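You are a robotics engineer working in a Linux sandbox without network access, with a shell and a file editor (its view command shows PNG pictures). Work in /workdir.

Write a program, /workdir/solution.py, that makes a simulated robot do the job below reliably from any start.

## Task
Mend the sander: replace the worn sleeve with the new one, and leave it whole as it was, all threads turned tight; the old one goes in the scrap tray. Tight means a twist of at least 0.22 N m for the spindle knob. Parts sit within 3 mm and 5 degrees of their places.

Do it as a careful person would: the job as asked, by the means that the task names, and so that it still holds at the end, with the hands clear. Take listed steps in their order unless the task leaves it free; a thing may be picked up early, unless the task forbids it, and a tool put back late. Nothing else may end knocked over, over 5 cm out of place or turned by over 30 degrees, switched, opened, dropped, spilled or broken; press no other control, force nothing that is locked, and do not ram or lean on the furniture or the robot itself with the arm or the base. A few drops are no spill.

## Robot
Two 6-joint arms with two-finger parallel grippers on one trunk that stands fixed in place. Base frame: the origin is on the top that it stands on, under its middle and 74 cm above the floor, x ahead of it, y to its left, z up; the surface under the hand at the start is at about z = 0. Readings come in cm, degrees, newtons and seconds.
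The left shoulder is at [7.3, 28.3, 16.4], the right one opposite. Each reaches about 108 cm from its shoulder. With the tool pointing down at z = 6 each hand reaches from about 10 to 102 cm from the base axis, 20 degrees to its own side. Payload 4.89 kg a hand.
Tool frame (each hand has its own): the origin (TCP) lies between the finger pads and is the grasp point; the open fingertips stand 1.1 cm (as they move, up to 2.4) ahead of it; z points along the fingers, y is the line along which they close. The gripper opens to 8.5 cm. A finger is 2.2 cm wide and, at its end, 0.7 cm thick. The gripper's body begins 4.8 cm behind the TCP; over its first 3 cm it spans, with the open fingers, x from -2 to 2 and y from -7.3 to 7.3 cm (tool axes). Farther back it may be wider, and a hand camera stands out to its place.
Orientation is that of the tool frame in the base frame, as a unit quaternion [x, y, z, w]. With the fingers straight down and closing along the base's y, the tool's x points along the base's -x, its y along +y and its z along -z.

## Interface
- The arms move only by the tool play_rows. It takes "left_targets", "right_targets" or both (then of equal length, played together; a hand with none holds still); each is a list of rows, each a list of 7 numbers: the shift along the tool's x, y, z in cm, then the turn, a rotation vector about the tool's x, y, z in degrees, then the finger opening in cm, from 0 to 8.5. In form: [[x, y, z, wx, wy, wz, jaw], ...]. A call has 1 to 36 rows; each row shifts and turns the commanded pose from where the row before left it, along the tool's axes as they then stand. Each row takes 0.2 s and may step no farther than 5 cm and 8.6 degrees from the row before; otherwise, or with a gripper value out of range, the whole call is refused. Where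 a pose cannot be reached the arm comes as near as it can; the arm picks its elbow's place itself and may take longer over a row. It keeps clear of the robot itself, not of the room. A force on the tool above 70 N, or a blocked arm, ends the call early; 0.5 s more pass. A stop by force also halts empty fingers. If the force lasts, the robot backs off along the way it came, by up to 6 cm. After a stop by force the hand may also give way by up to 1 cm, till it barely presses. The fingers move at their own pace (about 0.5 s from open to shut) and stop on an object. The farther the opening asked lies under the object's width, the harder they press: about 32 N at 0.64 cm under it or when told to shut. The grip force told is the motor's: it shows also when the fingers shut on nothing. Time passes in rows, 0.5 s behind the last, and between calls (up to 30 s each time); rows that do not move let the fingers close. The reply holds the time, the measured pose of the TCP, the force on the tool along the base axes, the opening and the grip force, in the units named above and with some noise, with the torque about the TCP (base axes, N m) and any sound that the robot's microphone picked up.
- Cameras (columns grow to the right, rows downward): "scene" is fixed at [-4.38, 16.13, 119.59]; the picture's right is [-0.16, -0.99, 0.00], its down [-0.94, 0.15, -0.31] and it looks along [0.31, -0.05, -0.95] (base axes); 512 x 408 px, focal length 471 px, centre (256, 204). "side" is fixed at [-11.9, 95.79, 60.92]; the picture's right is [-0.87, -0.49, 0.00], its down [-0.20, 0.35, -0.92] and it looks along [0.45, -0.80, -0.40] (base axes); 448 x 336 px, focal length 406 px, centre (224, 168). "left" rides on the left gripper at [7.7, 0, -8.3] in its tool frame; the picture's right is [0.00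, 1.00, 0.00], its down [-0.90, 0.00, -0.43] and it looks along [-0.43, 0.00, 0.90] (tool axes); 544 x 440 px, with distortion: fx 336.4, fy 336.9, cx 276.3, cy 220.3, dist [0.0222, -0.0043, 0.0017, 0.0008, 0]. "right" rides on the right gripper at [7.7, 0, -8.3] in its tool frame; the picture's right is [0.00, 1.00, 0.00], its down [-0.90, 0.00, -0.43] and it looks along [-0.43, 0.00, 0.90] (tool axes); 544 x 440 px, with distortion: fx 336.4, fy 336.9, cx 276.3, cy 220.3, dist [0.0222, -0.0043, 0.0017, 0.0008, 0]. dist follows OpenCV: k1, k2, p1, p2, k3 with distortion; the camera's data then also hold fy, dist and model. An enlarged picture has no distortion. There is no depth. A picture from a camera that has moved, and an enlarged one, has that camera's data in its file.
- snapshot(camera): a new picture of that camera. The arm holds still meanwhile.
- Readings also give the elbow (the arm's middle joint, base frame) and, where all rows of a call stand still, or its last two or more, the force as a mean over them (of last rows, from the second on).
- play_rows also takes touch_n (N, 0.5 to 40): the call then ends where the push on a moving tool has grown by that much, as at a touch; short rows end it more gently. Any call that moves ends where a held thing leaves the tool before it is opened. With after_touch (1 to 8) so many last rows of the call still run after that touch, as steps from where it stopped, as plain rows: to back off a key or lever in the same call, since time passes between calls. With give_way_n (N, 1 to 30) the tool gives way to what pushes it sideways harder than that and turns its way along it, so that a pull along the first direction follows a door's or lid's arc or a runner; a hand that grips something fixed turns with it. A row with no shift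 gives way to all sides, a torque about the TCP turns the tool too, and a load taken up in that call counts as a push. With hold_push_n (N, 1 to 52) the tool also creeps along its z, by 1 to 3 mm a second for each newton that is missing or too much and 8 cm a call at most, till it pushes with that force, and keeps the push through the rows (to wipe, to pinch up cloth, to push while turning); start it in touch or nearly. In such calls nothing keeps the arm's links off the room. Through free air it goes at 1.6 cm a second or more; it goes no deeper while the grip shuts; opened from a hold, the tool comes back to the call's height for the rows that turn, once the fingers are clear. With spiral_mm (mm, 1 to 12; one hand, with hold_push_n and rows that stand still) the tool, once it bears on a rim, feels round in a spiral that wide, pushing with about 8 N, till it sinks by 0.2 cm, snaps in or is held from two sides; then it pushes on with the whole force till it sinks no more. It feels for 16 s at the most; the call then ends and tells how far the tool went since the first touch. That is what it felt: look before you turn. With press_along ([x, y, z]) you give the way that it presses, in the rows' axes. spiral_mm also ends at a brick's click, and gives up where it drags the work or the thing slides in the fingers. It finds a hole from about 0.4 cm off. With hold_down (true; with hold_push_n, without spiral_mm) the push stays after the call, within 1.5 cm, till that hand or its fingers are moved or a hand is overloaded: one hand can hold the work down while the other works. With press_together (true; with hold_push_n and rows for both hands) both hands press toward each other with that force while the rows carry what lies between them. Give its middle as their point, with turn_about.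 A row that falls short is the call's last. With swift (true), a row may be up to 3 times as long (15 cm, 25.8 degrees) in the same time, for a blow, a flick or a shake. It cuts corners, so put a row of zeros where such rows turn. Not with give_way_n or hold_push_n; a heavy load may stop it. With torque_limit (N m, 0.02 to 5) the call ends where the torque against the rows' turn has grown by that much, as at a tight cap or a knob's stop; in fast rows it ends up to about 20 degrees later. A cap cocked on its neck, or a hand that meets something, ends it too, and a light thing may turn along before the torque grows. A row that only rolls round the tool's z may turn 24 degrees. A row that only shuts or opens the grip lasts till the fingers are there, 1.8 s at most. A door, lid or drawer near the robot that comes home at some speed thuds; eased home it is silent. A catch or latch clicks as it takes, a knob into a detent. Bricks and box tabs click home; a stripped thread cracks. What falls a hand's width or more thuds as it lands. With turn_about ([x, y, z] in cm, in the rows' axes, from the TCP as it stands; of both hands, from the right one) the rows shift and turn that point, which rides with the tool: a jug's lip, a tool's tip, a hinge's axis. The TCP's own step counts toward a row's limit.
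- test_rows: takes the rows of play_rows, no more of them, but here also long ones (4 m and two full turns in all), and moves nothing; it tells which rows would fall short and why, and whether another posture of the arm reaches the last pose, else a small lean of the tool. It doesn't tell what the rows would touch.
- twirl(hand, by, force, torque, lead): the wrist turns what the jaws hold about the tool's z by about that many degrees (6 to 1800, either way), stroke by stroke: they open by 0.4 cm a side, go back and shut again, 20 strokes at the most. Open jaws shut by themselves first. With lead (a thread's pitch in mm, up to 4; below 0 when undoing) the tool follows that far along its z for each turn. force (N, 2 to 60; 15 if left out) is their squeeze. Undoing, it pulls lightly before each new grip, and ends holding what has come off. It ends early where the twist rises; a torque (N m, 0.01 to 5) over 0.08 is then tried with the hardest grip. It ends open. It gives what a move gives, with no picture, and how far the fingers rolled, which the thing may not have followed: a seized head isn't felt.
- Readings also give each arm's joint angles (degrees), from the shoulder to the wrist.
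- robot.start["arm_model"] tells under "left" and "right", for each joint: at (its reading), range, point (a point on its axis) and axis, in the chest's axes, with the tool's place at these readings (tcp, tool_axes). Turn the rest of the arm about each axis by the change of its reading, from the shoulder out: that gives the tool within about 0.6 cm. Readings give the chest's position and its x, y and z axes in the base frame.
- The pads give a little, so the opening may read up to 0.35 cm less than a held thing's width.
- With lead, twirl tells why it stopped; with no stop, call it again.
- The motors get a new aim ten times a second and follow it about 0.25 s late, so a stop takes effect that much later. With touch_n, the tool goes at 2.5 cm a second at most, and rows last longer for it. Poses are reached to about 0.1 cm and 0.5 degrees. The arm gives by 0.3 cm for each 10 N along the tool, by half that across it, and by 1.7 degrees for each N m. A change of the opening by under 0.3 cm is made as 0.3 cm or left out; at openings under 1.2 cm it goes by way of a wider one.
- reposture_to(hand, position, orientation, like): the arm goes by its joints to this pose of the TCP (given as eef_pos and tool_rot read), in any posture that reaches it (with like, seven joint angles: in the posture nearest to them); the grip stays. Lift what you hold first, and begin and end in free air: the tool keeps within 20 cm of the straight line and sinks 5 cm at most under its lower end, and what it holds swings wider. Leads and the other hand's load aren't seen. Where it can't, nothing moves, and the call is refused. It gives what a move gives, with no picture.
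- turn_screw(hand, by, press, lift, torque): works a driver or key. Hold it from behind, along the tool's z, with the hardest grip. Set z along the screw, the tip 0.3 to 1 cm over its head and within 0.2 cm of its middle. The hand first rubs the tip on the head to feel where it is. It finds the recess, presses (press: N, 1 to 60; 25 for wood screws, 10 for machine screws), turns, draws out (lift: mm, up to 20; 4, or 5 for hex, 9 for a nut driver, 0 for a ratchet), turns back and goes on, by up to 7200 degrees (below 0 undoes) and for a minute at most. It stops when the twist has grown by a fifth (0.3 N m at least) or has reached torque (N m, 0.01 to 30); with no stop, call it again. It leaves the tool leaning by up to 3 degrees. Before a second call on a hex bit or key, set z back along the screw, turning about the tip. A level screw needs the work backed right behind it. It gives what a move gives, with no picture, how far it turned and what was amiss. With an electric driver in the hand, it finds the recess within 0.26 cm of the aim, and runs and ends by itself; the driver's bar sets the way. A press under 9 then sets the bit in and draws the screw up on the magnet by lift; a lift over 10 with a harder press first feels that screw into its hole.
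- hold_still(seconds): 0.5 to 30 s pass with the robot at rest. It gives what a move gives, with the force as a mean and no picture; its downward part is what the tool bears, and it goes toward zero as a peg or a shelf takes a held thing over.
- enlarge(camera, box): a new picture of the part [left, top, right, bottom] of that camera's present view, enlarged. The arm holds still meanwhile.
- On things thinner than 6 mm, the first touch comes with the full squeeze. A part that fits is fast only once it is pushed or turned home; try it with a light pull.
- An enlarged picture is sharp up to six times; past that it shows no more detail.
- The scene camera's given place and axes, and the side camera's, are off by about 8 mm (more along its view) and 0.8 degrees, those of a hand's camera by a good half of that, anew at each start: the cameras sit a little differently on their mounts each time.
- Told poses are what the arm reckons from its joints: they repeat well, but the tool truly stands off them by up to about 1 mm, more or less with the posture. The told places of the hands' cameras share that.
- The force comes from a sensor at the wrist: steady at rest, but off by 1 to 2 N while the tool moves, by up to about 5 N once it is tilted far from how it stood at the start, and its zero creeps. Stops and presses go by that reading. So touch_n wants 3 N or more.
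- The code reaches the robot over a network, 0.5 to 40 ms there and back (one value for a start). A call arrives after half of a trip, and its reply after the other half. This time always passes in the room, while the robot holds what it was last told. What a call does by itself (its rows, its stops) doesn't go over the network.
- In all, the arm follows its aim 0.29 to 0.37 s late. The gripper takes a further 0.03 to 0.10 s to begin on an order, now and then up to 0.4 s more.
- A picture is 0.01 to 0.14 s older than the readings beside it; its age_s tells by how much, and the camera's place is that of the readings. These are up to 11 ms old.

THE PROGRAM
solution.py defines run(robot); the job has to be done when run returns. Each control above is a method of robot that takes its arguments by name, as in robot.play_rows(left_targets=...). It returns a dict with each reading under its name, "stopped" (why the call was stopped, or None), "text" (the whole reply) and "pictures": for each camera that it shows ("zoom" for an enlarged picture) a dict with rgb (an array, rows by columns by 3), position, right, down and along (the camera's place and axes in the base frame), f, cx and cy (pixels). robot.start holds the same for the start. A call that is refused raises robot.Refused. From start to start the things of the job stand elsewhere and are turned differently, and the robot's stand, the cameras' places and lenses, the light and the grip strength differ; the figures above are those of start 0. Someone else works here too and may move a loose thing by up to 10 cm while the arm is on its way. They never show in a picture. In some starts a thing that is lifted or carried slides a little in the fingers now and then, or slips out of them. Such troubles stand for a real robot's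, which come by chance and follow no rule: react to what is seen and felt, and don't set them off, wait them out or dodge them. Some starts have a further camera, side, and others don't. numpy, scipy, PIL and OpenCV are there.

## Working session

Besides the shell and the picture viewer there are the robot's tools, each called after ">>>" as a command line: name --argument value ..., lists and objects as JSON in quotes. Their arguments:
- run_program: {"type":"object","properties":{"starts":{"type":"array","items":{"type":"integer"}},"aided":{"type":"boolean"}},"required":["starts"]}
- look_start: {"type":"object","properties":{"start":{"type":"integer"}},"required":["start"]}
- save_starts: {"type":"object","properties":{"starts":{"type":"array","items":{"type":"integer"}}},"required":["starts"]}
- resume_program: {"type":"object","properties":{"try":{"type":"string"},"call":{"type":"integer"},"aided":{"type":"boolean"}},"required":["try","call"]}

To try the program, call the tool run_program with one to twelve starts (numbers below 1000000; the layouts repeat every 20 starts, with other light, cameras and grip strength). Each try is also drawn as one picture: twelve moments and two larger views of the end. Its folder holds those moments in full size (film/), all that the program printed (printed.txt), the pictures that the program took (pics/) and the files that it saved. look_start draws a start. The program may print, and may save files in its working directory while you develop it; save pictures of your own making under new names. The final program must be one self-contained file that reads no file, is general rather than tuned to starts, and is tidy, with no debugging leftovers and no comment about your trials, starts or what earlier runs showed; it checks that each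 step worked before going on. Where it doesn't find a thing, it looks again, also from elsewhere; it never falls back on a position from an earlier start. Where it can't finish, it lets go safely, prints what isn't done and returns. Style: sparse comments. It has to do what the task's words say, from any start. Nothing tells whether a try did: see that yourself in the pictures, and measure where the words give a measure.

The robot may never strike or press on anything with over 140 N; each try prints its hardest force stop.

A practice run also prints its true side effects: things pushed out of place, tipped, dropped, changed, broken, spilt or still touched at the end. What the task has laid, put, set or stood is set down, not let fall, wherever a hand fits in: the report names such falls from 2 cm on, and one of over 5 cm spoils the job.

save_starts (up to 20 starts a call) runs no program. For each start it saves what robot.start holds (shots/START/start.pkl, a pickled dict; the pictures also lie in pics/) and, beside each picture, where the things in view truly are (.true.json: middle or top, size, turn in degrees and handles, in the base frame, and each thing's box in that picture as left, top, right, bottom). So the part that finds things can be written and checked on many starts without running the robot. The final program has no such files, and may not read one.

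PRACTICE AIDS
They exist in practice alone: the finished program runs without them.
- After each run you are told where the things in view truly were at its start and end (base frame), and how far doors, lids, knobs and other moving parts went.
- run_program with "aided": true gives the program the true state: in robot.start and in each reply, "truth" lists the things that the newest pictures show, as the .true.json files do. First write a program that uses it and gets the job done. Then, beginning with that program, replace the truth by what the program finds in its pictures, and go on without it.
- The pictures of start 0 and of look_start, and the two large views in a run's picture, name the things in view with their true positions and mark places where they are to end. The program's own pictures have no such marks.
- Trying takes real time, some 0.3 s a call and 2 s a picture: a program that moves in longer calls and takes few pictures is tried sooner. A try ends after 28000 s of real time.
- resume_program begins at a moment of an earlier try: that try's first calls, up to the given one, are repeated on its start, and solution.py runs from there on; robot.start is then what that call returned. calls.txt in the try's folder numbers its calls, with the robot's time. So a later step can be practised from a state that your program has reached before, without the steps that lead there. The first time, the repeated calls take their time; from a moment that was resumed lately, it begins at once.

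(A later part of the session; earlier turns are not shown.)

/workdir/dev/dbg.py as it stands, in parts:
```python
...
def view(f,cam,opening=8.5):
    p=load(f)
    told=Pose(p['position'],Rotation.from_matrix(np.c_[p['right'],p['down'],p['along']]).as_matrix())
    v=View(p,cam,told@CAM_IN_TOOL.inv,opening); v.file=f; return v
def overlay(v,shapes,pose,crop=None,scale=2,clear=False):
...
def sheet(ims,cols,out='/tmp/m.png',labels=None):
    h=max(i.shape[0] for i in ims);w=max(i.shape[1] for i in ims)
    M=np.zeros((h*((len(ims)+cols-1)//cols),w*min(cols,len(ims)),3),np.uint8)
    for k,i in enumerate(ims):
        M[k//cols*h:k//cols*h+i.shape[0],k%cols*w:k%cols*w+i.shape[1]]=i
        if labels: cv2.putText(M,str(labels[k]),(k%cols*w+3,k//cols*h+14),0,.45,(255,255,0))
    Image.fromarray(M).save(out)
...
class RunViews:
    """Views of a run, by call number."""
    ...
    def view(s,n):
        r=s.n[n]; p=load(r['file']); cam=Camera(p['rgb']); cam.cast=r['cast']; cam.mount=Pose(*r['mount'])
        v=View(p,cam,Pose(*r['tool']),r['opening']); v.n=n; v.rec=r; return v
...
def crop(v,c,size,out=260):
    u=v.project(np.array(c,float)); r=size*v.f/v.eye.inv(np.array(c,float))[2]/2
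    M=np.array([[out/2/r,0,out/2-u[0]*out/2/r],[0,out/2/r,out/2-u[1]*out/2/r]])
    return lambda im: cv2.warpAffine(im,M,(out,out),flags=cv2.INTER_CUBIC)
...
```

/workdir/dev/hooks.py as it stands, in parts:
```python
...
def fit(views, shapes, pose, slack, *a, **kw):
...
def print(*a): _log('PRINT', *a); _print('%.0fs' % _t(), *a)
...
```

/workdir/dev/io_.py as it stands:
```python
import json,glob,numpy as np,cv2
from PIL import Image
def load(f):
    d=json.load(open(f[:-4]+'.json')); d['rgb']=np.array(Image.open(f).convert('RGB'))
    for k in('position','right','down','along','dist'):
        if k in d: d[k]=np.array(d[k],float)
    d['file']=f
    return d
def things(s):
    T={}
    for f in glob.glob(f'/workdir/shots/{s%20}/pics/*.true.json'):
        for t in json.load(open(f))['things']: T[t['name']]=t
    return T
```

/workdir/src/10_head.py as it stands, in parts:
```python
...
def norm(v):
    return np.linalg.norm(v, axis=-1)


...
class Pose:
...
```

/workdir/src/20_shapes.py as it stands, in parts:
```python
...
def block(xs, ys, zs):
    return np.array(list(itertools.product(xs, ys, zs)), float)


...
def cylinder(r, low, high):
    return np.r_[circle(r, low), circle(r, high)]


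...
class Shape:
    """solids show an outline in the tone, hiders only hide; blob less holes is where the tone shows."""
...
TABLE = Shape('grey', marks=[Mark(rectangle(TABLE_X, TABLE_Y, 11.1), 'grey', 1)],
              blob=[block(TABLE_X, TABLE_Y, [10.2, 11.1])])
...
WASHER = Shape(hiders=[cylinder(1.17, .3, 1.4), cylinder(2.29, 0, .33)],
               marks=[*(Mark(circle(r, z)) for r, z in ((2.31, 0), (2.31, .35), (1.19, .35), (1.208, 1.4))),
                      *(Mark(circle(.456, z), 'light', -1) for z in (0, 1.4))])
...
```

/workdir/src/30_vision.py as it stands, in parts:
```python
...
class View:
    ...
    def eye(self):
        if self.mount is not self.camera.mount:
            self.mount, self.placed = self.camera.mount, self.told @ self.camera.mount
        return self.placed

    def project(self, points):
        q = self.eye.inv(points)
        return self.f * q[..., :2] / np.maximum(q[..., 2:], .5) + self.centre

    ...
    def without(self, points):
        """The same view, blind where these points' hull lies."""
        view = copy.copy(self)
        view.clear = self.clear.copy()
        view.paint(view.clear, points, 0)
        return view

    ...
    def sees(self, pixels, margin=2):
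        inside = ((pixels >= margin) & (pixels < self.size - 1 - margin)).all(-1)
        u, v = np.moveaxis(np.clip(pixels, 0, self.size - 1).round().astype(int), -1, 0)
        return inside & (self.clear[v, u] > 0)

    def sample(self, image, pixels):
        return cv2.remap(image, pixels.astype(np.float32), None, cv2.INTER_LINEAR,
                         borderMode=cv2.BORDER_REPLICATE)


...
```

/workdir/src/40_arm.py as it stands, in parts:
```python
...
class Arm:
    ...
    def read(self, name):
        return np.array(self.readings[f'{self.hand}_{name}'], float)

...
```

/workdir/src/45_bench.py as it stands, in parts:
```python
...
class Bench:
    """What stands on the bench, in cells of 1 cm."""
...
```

View /tmp/m.png

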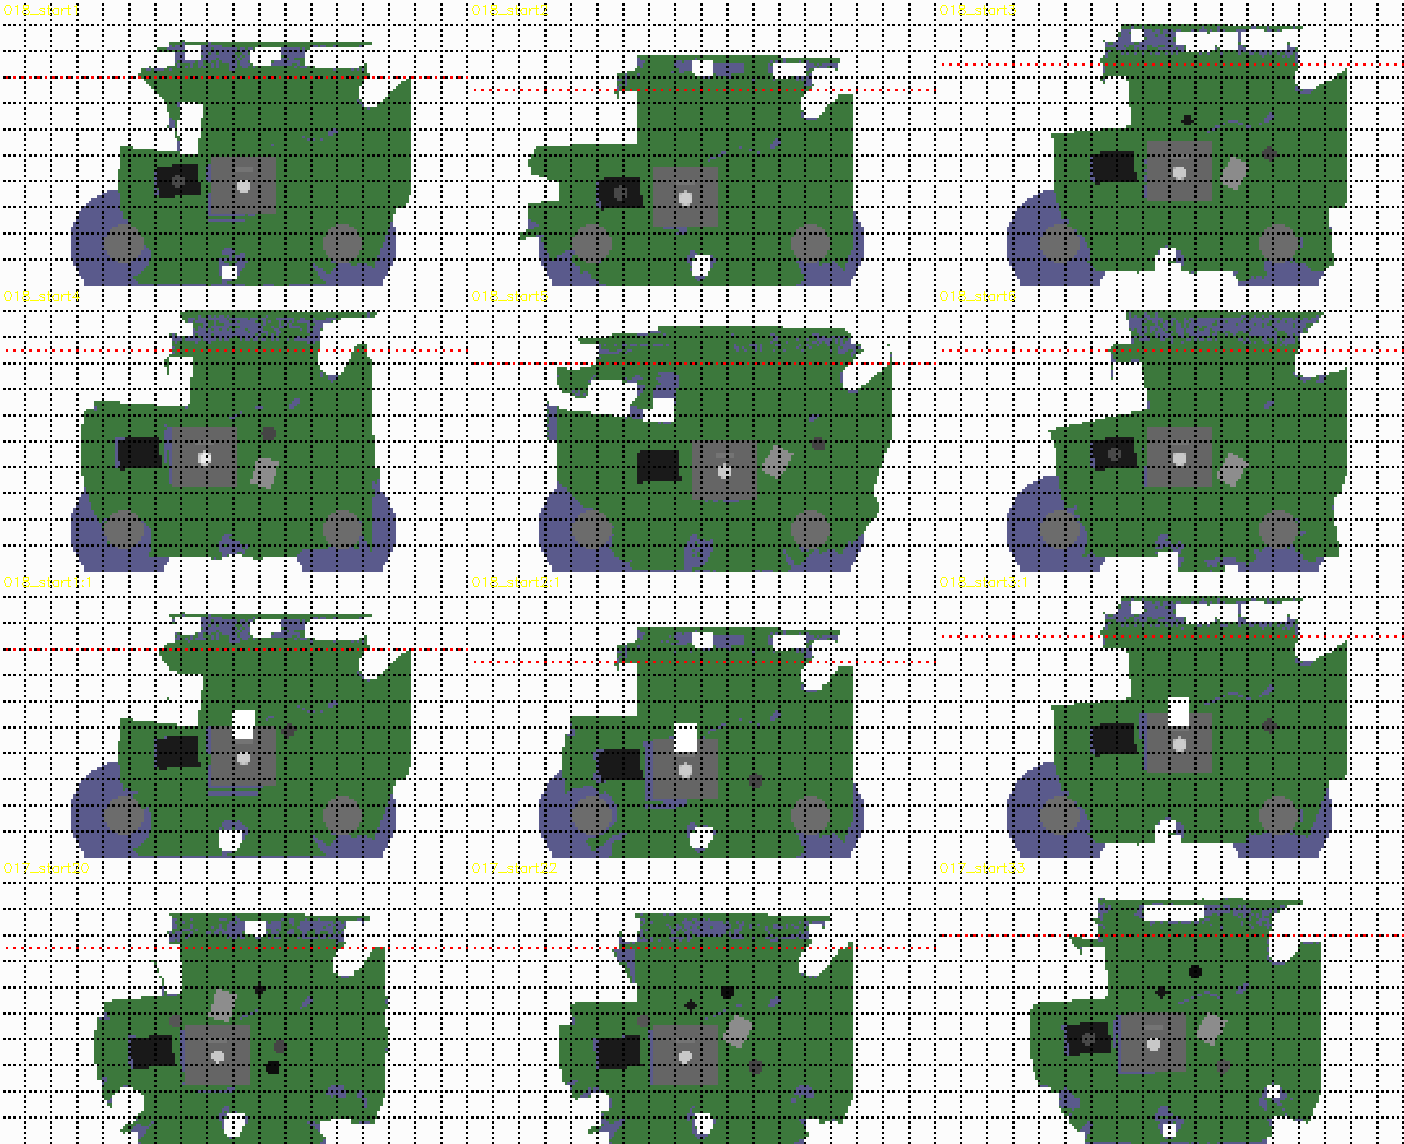

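```bash
cd /workdir && grep -n "PRINT.*slipped" -B9 runs/018_start6/log.txt | cut -c1-165; cat > /tmp/a.py <<'EOF'
exec(open('/workdir/dev/dbg.py').read())
W2=Shape(solids=[cylinder(2.31,0,.35),cylinder(1.2,.35,1.4)],marks=WASHER.marks[2:])
ims=[]
for run,ns in (('018_start3',None),('018_start6',None)):
    R=RunViews(run); k=0
    for r in R.recs:
        if 'file' in r and Pose(*r['tool']).tilt<172:
            for f in r['fits'][-1:]:
                if f[0]=='collar washer' and k<(2 if run=='018_start3' else 10):
                    v=R.view(r['n']); p,s=fit([v],[W2],Pose(*f[2]),(.3,.3,.2,1,1,2)); k+=1
                    print(run,r['n'],f[1],'pitch %.0f'%v.tool.pitch,'old %.2f new %.2f'%(f[4],s),p.p-f[3][0]); ims.append(crop(v,p(W2.middle),9,260)(overlay(v,[W2],p,scale=1)))
sheet(ims,6)
EOF
python3 /tmp/a.py
```

```text
313- 290.5    #265 r n1  p[29.0, -10.57, 17.45] F[0.9, -0.8, 0.6] M0.070 op6.67 g0.1  
314- 293.0    #266 r n9 {'touch_n': 6} p[31.22, -8.61, 14.18] F[0.8, -0.4, 0.9] M0.050 op6.67 g0.0  
315- 293.8    #267 r n1  p[31.21, -8.62, 14.05] F[0.6, -0.4, 0.7] M0.050 op6.67 g0.1  
316- 294.7    #268 r n1  p[31.25, -8.52, 14.1] F[0.7, -0.8, 0.2] M0.080 op6.67 g0.0  
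317- 295.6    #269 r n1  p[31.24, -8.53, 14.08] F[0.4, -0.5, 0.7] M0.020 op6.67 g0.1  
318- 295.6   fit confirm collar washer v270 sup 0.79 [32.02 -7.92 13.04] y34.6 t140.3 d [ 0.07  0.05 -0.04] ERR [-0.04  0.07  0.  ] tilt 140
319- 297.4    #271 r n1  p[31.27, -8.64, 14.09] F[0.7, -0.3, 0.6] M0.030 op4.51 g33.1  
320- 297.4   fit inspect collar washer v272 sup 0.81 [32.02 -7.92 13.04] y34.3 t141.1 d [-0.  0.  0.] ERR [ 0.05  0.07 -0.  ] tilt 141
321- 298.8    #273 r n2  p[31.28, -8.61, 16.07] F[0.7, -0.5, 0.2] M0.010 op0.79 g3.8 e tool; the commanded pose is now the measured one 
322: 298.8 PRINT washer: it slipped out of the fingers; trying again
--
675- 549.3    #522 r n9 {'touch_n': 6} p[43.28, -22.86, 7.85] F[0.3, 0.2, 0.2] M0.000 op6.31 g0.0  
676- 549.3   fit confirm new sleeve v523 sup 0.88 [ 43.28 -22.87   0.  ] y-3.1 t0.0 d [-0.03 -0.03  0.  ] ERR [-0.03  0.03  0.  ] tilt 0
677- 550.4    #524 r n1  p[43.28, -22.86, 7.86] F[-0.1, 0.3, 1.1] M0.000 op4.25 g5.9  
678- 550.4   fit inspect new sleeve v525 sup 0.95 [ 43.23 -22.8   -0.05] y-3.2 t0.1 d [-0.05  0.08 -0.05] ERR [-0.08  0.   -0.05] tilt 0
679- 551.6    #526 r n2  p[43.28, -22.84, 9.88] F[-0.1, -0.2, -0.6] M0.000 op4.25 g5.2  
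680- 551.6   fit inspect new sleeve v527 sup 0.88 [ 43.22 -22.78   1.94] y-3.2 t0.2 d [-0.01 -0.   -0.03] ERR [-0.08  0.01 -0.06] tilt 0
681- 551.6 > slide_on right
682- 551.6   roomiest right new sleeve 24 map 17 yaw 79 pitch 0 twist 41 crowd 0.0
683- 553.7    #530 r n8  p[43.19, -22.83, 26.19] F[0.2, 0.2, -0.2] M0.000 op4.03 g0.0 e tool; the commanded pose is now the measured one 
684: 553.7 PRINT new sleeve: it slipped out of the fingers; trying again
--
769- 615.6    #593 r n9 {'touch_n': 6} p[44.07, -24.09, 7.82] F[0.1, 0.0, -0.1] M0.020 op6.36 g0.1  
770- 615.6   fit confirm new sleeve v594 sup 0.86 [ 44.07 -24.07  -0.01] y-0.5 t0.1 d [-0.01 -0.05  0.01] ERR [-0.03  0.03 -0.01] tilt 0
771- 616.8    #595 r n1  p[44.07, -24.09, 7.83] F[-0.1, 0.3, 0.4] M0.020 op4.27 g7.8  
772- 616.8   fit inspect new sleeve v596 sup 0.90 [ 44.06 -24.03  -0.05] y-0.5 t0.1 d [-0.01  0.04 -0.04] ERR [-0.05 -0.03 -0.05] tilt 0
773- 617.9    #597 r n2  p[44.05, -24.1, 9.81] F[0.3, 0.0, -0.4] M-0.020 op4.27 g7.9  
774- 617.9   fit inspect new sleeve v598 sup 0.87 [ 44.02 -23.98   1.92] y-0.7 t0.1 d [-0.02  0.06 -0.02] ERR [ 0.02  0.01 -0.08] tilt 0
775- 617.9 > slide_on right
776- 617.9   roomiest right new sleeve 24 map 21 yaw 91 pitch 0 twist 54 crowd 0.0
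777- 620.4    #601 r n8  p[44.04, -23.98, 31.68] F[0.5, 0.1, -0.1] M-0.010 op3.96 g0.2 e tool; the commanded pose is now the measured one ['heard: thud']
778: 620.4 PRINT new sleeve: it slipped out of the fingers; trying again
018_start3 251 confirm pitch -42 old 0.93 new 0.91 [ 0.067 -0.017  0.024]
018_start3 255 confirm pitch -42 old 0.00 new 0.77 [ 0.054 -0.005  0.024]
018_start6 262 confirm pitch -42 old 0.80 new 0.85 [ 0.111  0.086 -0.008]
018_start6 270 confirm pitch -42 old 0.79 new 0.89 [0.02  0.017 0.012]
018_start6 272 inspect pitch -42 old 0.81 new 0.88 [ 0.053  0.046 -0.005]
018_start6 296 confirm pitch -42 old 0.72 new 0.67 [ 0.031 -0.013 -0.025]
018_start6 302 confirm pitch -42 old 0.44 new 0.37 [ 0.032  0.003 -0.01 ]
018_start6 304 inspect pitch -42 old 0.00 new 0.04 [-0.076  0.026 -0.001]
018_start6 306 inspect pitch -42 old 0.83 new 0.74 [ 0.014  0.006 -0.008]
018_start6 312 inspect pitch 75 old 0.92 new 0.74 [0.009 0.007 0.016]
018_start6 316 inspect pitch 75 old 0.91 new 0.69 [0.011 0.01  0.024]
018_start6 332 confirm pitch -42 old 0.65 new 0.46 [-0.009  0.065 -0.011]
```

View /tmp/m.png

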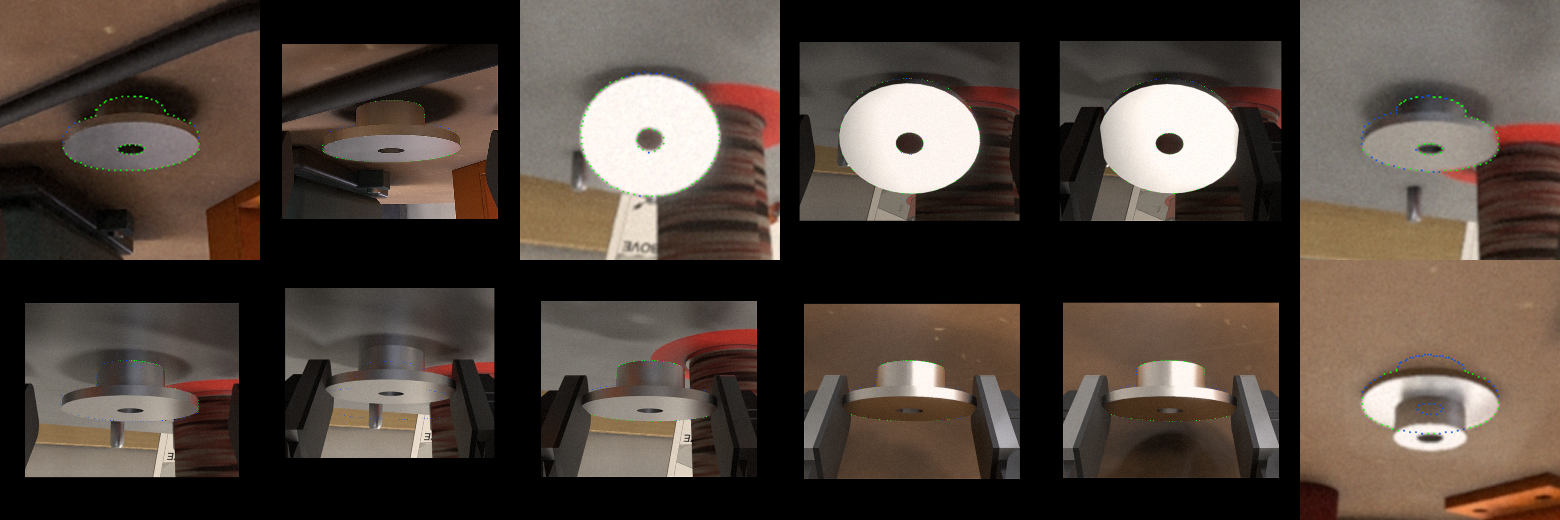

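```bash
cd /workdir && cat > dev/t_map.py <<'EOF'
exec(open('/workdir/dev/dbg.py').read())
ims=[];L=[]
for run in sys.argv[1:]:
    R=RunViews(run); B=Bench([],[np.array([6,42]),np.array([6,-42])])
    sander=Pose(*[f for r in R.recs for f in r['fits'] if f[0]=='sander'][-1][3])
    pos=np.zeros(B.CELLS);neg=pos.copy();k=0
    for r in R.recs:
        if r['zoom'] or 'file' not in r or r['tool'][0][2]<16 or (r['fits'] and r['fits'][0][1] in('inspect','confirm','refit','scrap')): continue
        if not np.any(r['mount'][0]): r['mount']=[q for q in R.recs if q['hand']==r['hand']][-1]['mount']
        v=R.view(r['n']); k+=1
        if k>60: break
        v=v.without(sander(TABLE.points*[1.03,1.03,1])).without(sander(cylinder(2.3,11,23)))
        a=np.zeros(B.CELLS);b=a.copy()
        for shift in itertools.product((-.33, 0, .33), repeat=2):
            points=np.dstack([B.xy+shift,np.full(B.CELLS,.35)]); px=v.project(points)
            ok=v.sees(px)&(norm(points-v.eye.p)<1.6*v.eye.p[2]); t=v.sample(v.tones['bench'],px)
            a+=(t>.5)&ok; b+=(t<.3)&ok&(v.sample(v.tones['light'],px)>np.log(45))
        pos+=a>7; neg+=b>7
    ratio=pos/np.maximum(pos+neg,1)
    im=np.full((*B.CELLS,3),255,np.uint8); im[pos>0]=(255,0,0); im[ratio>.2]=(255,160,0); im[ratio>.35]=(200,200,0); im[ratio>.5]=(100,170,60); im[ratio>.8]=(40,110,40)
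    im[10::10,::3]=0; im[::3,::10]=0
    ims.append(cv2.resize(im[::-1,::-1],None,fx=2.6,fy=2.6,interpolation=cv2.INTER_NEAREST)); L.append(run+' %d'%k)
sheet(ims,3,labels=L)
EOF
python3 dev/t_map.py 018_start{1,2,3,4,5,6} 017_start{20,25,33}
```

```text
(no output)
```

View /tmp/m.png

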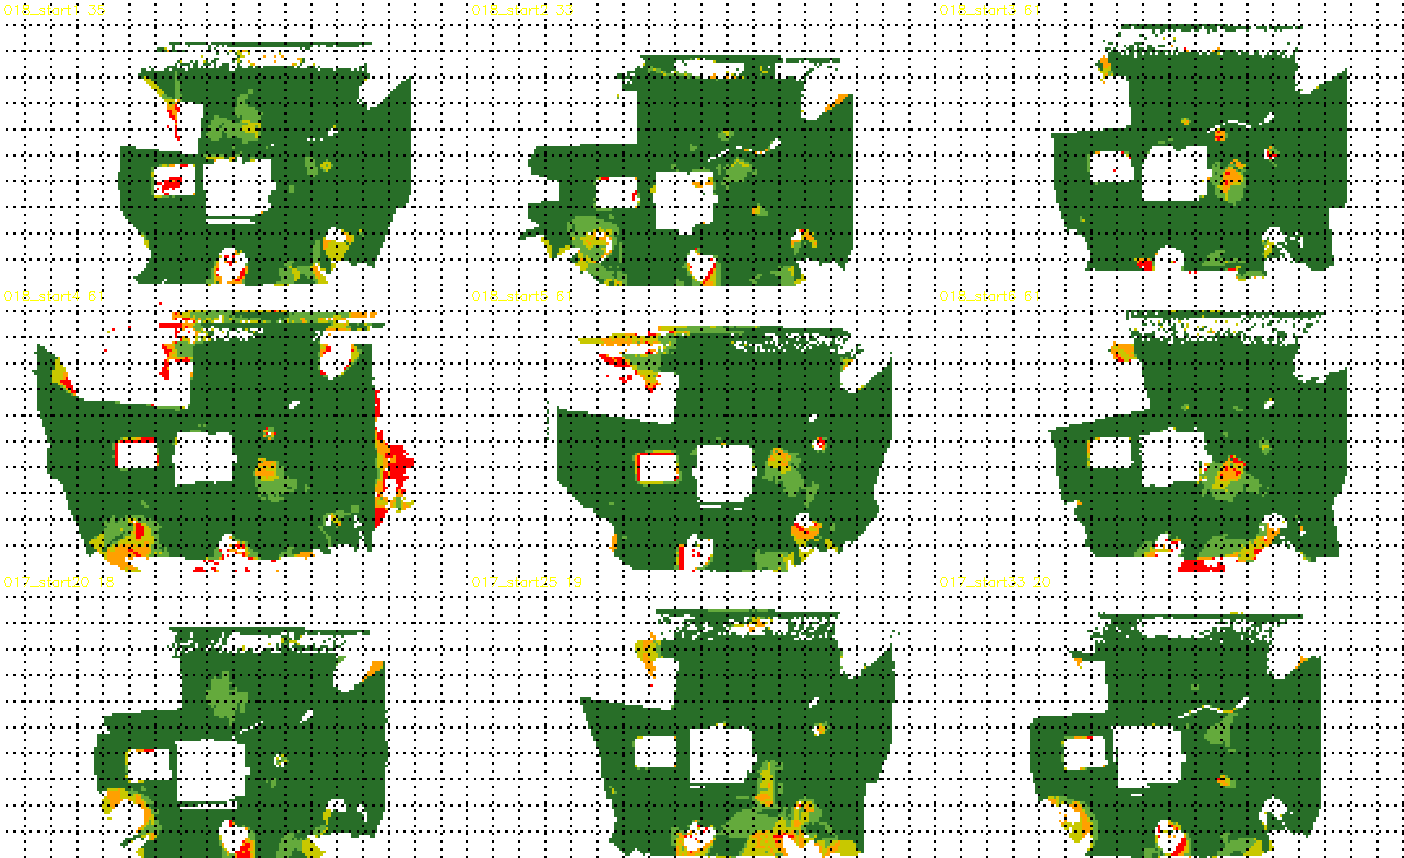

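```bash
cd /workdir && python3 - <<'EOF'
s=open('dev/t_map.py').read()
s=s.replace("b+=(t<.3)&ok&(v.sample(v.tones['light'],px)>np.log(45))","b+=ok").replace("pos+=a>7; neg+=b>7","pos+=a>8; neg+=(b>8)&(a<=8)")
s=s.replace("        a=np.zeros","        for nm,o in r['truth'].items():\n            if nm in('spindle guard','new sleeve','spindle knob','collar washer','worn sleeve'): v=v.without(np.array(o['centre'])+block(*[(-q/2,q/2) for q in (max(o['size'][:2]),)*2+(o['size'][2],)]))\n        a=np.zeros")
s=s.replace("t=v.sample(v.tones['bench'],px)","t=v.sample(v.tones['bench'],px); li=v.sample(v.tones['light'],px); t=t*(li>v.sample(cv2.medianBlur(np.clip(v.tones['light']*40,0,255).astype(np.uint8),25).astype(np.float32)/40,px)-.3)")
open('dev/t_map.py','w').write(s)
EOF
python3 dev/t_map.py 018_start{1,2,3,4,5,6} 017_start{20,25,33}
```

```text
(no output)
```

View /tmp/m.png

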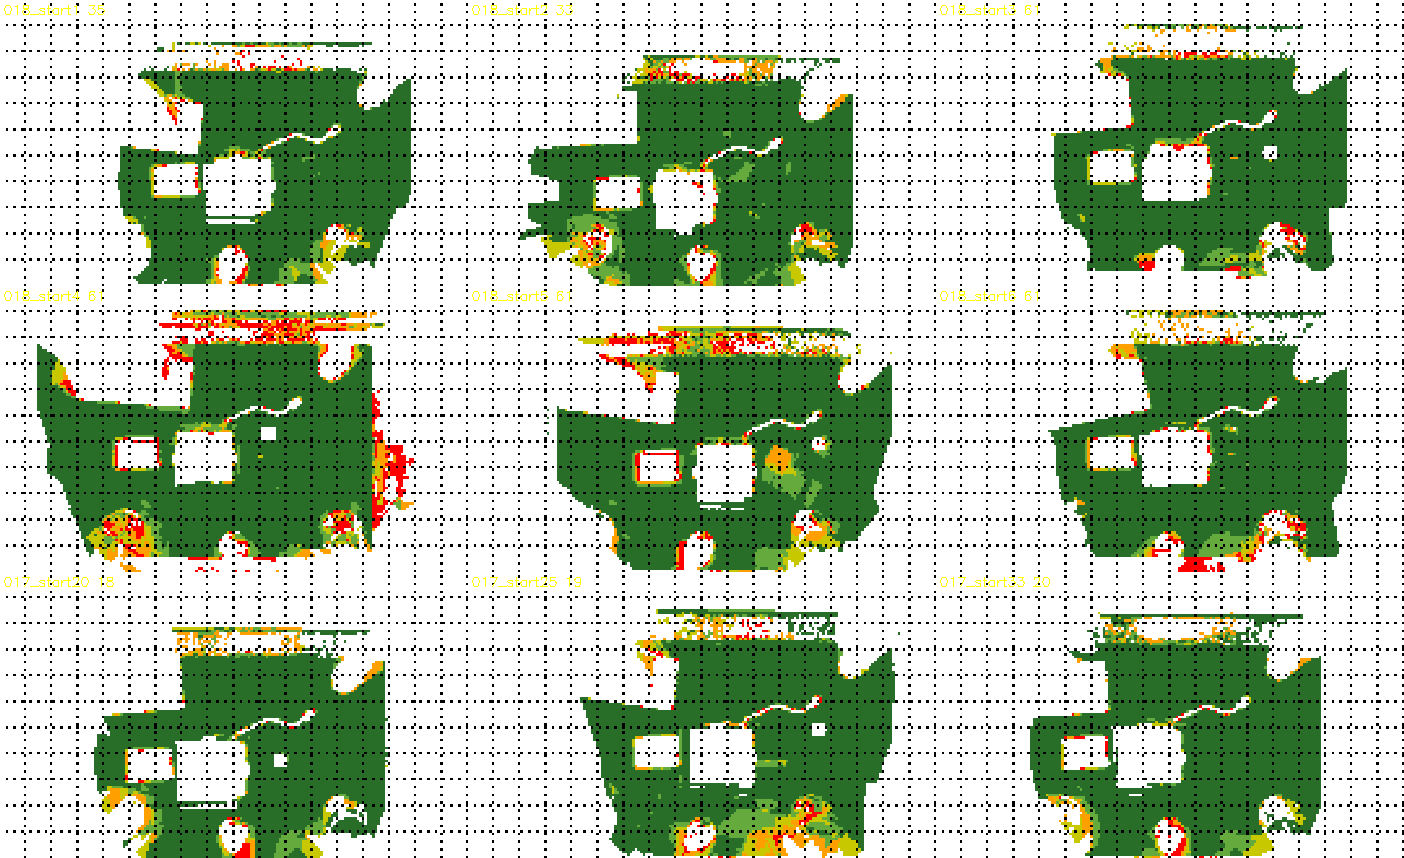

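```bash
cd /workdir && ls && wc -l src/* && cat build.sh && cat src/10_head.py src/20_shapes.py
```

```text
build.sh
dev
mont.py
pics
runs
shots
solution.py
src
start0
tab.py
   66 src/10_head.py
   89 src/20_shapes.py
  298 src/30_vision.py
  177 src/40_arm.py
  166 src/45_bench.py
  600 src/50_job.py
 1396 total
#!/bin/sh
# ./build.sh [extra dev files...]
cd /workdir; cat src/[0-9]*.py "$@" > solution.py; python3 -c "import ast;ast.parse(open('solution.py').read())"; wc -l solution.py
"""Replace the sleeve of a spindle sander. Lengths are in cm, angles in degrees."""
import contextlib
import copy
import itertools
from collections import namedtuple

import cv2
import numpy as np
from scipy.spatial import ConvexHull
from scipy.spatial.transform import Rotation

UP = np.array([0., 0., 1.])


def rot(axis, angle):
    return Rotation.from_euler(axis, angle, degrees=True).as_matrix()


def turned(vector):
    return Rotation.from_rotvec(vector).as_matrix()


def wrap(angle):
    return (angle + 180) % 360 - 180


def norm(v):
    return np.linalg.norm(v, axis=-1)


def at(xy, z):
    return np.array([xy[0], xy[1], z], float)


def ramp(x, low, high):
    return np.clip((x - low) / (high - low), 0, 1)


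class Pose:
    def __init__(self, p=(0, 0, 0), R=np.eye(3)):
        self.p, self.R = np.array(p, float), np.array(R, float)

    def __call__(self, points):
        return np.asarray(points, float) @ self.R.T + self.p

    def __matmul__(self, other):
        return Pose(self(other.p), self.R @ other.R)

    @property
    def inv(self):
        return Pose(-self.p @ self.R, self.R.T)

    @property
    def yaw(self):
        return np.degrees(np.arctan2(-self.R[0, 1], self.R[1, 1]))

    @property
    def pitch(self):
        return np.degrees(np.arctan2(self.R[2, 0], -self.R[2, 2]))

    @property
    def tilt(self):
        return np.degrees(np.arccos(np.clip(self.R[2, 2], -1, 1)))

    def moved(self, shift):
        return Pose(self.p + shift, self.R)


# ---------------------------------------------------------------- shapes

def block(xs, ys, zs):
    return np.array(list(itertools.product(xs, ys, zs)), float)


def circle(r, z, x=0., y=0., n=36):
    a = np.linspace(0, 2 * np.pi, n, endpoint=False)
    return np.c_[x + r * np.cos(a), y + r * np.sin(a), np.full(n, z)]


def cylinder(r, low, high):
    return np.r_[circle(r, low), circle(r, high)]


def rectangle(xs, ys, z):
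    return block(xs, ys, [z])[[0, 2, 3, 1]]


class Solid:
    """A convex piece of a part."""

    def __init__(self, points):
        self.points = points
        self.faces = np.unique(ConvexHull(points).equations.round(6), axis=0)

    def crossed(self, points, eye, behind):
        """Which sight lines pass through the piece, before the points or (behind) anywhere."""
        gap = points @ self.faces[:, :3].T + self.faces[:, 3] + .02
        rate = (eye - points) @ self.faces[:, :3].T
        t = -gap / np.where(np.abs(rate) < 1e-9, 1e-9, rate)
        enter = np.where(rate < 0, t, -9 if behind else 0).max(1)
        return np.where(rate >= 0, t, 1).min(1) > np.maximum(enter, -9 if behind else 0)


class Mark:
    """A closed edge on a face, across which the tone rises inward (sign 1) or outward (-1)."""

    def __init__(self, points, tone='any', sign=1):
        self.points, self.tone, self.sign = points, tone, sign


class Shape:
    """solids show an outline in the tone, hiders only hide; blob less holes is where the tone shows."""

    def __init__(self, tone='any', solids=(), hiders=(), marks=(), blob=None, holes=()):
        self.tone, self.marks, self.holes = tone, marks, holes
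        self.solids = [Solid(points) for points in solids]
        self.hiders = self.solids + [Solid(points) for points in hiders]
        self.blob = solids if blob is None else blob
        self.points = np.concatenate([*solids, *hiders, *self.blob])
        self.middle = (self.points.min(0) + self.points.max(0)) / 2
        self.size = norm(np.ptp(self.points, axis=0))

    def raised(self, z):
        solids, hiders = ([solid.points + z * UP for solid in group] for group in (self.solids, self.hiders))
        marks = [Mark(mark.points + z * UP, mark.tone, mark.sign) for mark in self.marks]
        return Shape(self.tone, solids, hiders[len(solids):], marks)


# The sander's frame: origin on the bench under the spindle, x toward the guard's pins.
TABLE_TOP, SLEEVE_SEAT, WASHER_SEAT, KNOB_SEAT, SPINDLE_TIP = 11.2, 11.4, 19., 20.4, 22.3
TABLE_X, TABLE_Y = (-9.95, 11.42), (-11.95, 11.95)
TABLE = Shape('grey', marks=[Mark(rectangle(TABLE_X, TABLE_Y, 11.1), 'grey', 1)],
              blob=[block(TABLE_X, TABLE_Y, [10.2, 11.1])])
RING = Shape('red', hiders=[cylinder(2.4, TABLE_TOP, 19.4), cylinder(1.8, 19.4, 22.8)],
             marks=[Mark(circle(4, 11.22), 'red', 1)], blob=[circle(4.4, TABLE_TOP)])
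GUARD_Y = (-3.585, 3.585)
GUARD = Shape('orange', [block((4, 7.8), GUARD_Y, (0, .8)), block((4, 4.37), GUARD_Y, (0, 12.9)),
                         block((.42, 4.37), (3.3, 3.585), (0, 12.9)), block((.42, 4.37), (-3.585, -3.3), (0, 12.9)),
                         block((-2.38, 4.37), GUARD_Y, (12.85, 13.15)), block((.15, 4.3), (-.88, .88), (13.15, 15.57))],
              marks=[Mark(circle(.457, .8, 6.25, y)) for y in (-2.2, 2.2)])
KNOB_INSERT = [Mark(circle(.661, 2.45), 'brass'), Mark(circle(.412, 2.45), 'light', -1)]
KNOB_TOP = Shape(hiders=[cylinder(1.6, 1.3, 2.35), cylinder(1, 0, 1.3)], marks=KNOB_INSERT)
LOBES = np.array([[r * np.sin(a), r * np.cos(a), z] for r, z in ((1.5, 1.3), (1.66, 1.45), (1.66, 2.15), (1.5, 2.33))
                  for a in np.radians(np.add.outer(range(0, 360, 60), (-7, 7))).flat])
KNOB = Shape(solids=[LOBES, cylinder(1.02, 0, 1.3)], marks=[*KNOB_INSERT, Mark(circle(.42, 0), 'light', -1)])
SLEEVE_RIM = [Mark(circle(2.14, 7.6), 'light'), Mark(circle(1.935, 7.6), 'light', -1)]
NEW_SLEEVE = Shape('red', [cylinder(2.14, 0, 7.3)], [cylinder(2.2, 7.3, 7.58)], SLEEVE_RIM,
                   blob=[cylinder(2.14, 0, 7.6)], holes=[circle(2.14, 7.6), circle(2.14, 0)[::-1]])
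WORN_SLEEVE = Shape(solids=[cylinder(2.14, 0, 7.6)], marks=[Mark(circle(1.935, z), 'light', -1) for z in (0, 7.6)])
WASHER = Shape(hiders=[cylinder(1.17, .3, 1.4), cylinder(2.29, 0, .33)],
               marks=[*(Mark(circle(r, z)) for r, z in ((2.31, 0), (2.31, .35), (1.19, .35), (1.208, 1.4))),
                      *(Mark(circle(.456, z), 'light', -1) for z in (0, 1.4))])
TRAY_RIM = rectangle((-5.5, 5.5), (-7.55, 7.55), 2.85)
TRAY = Shape('grey', hiders=[block((-5.4, 5.4), (-7.4, 7.4), (0, .4))], marks=[Mark(TRAY_RIM, 'grey', 1)],
             blob=[TRAY_RIM])
```

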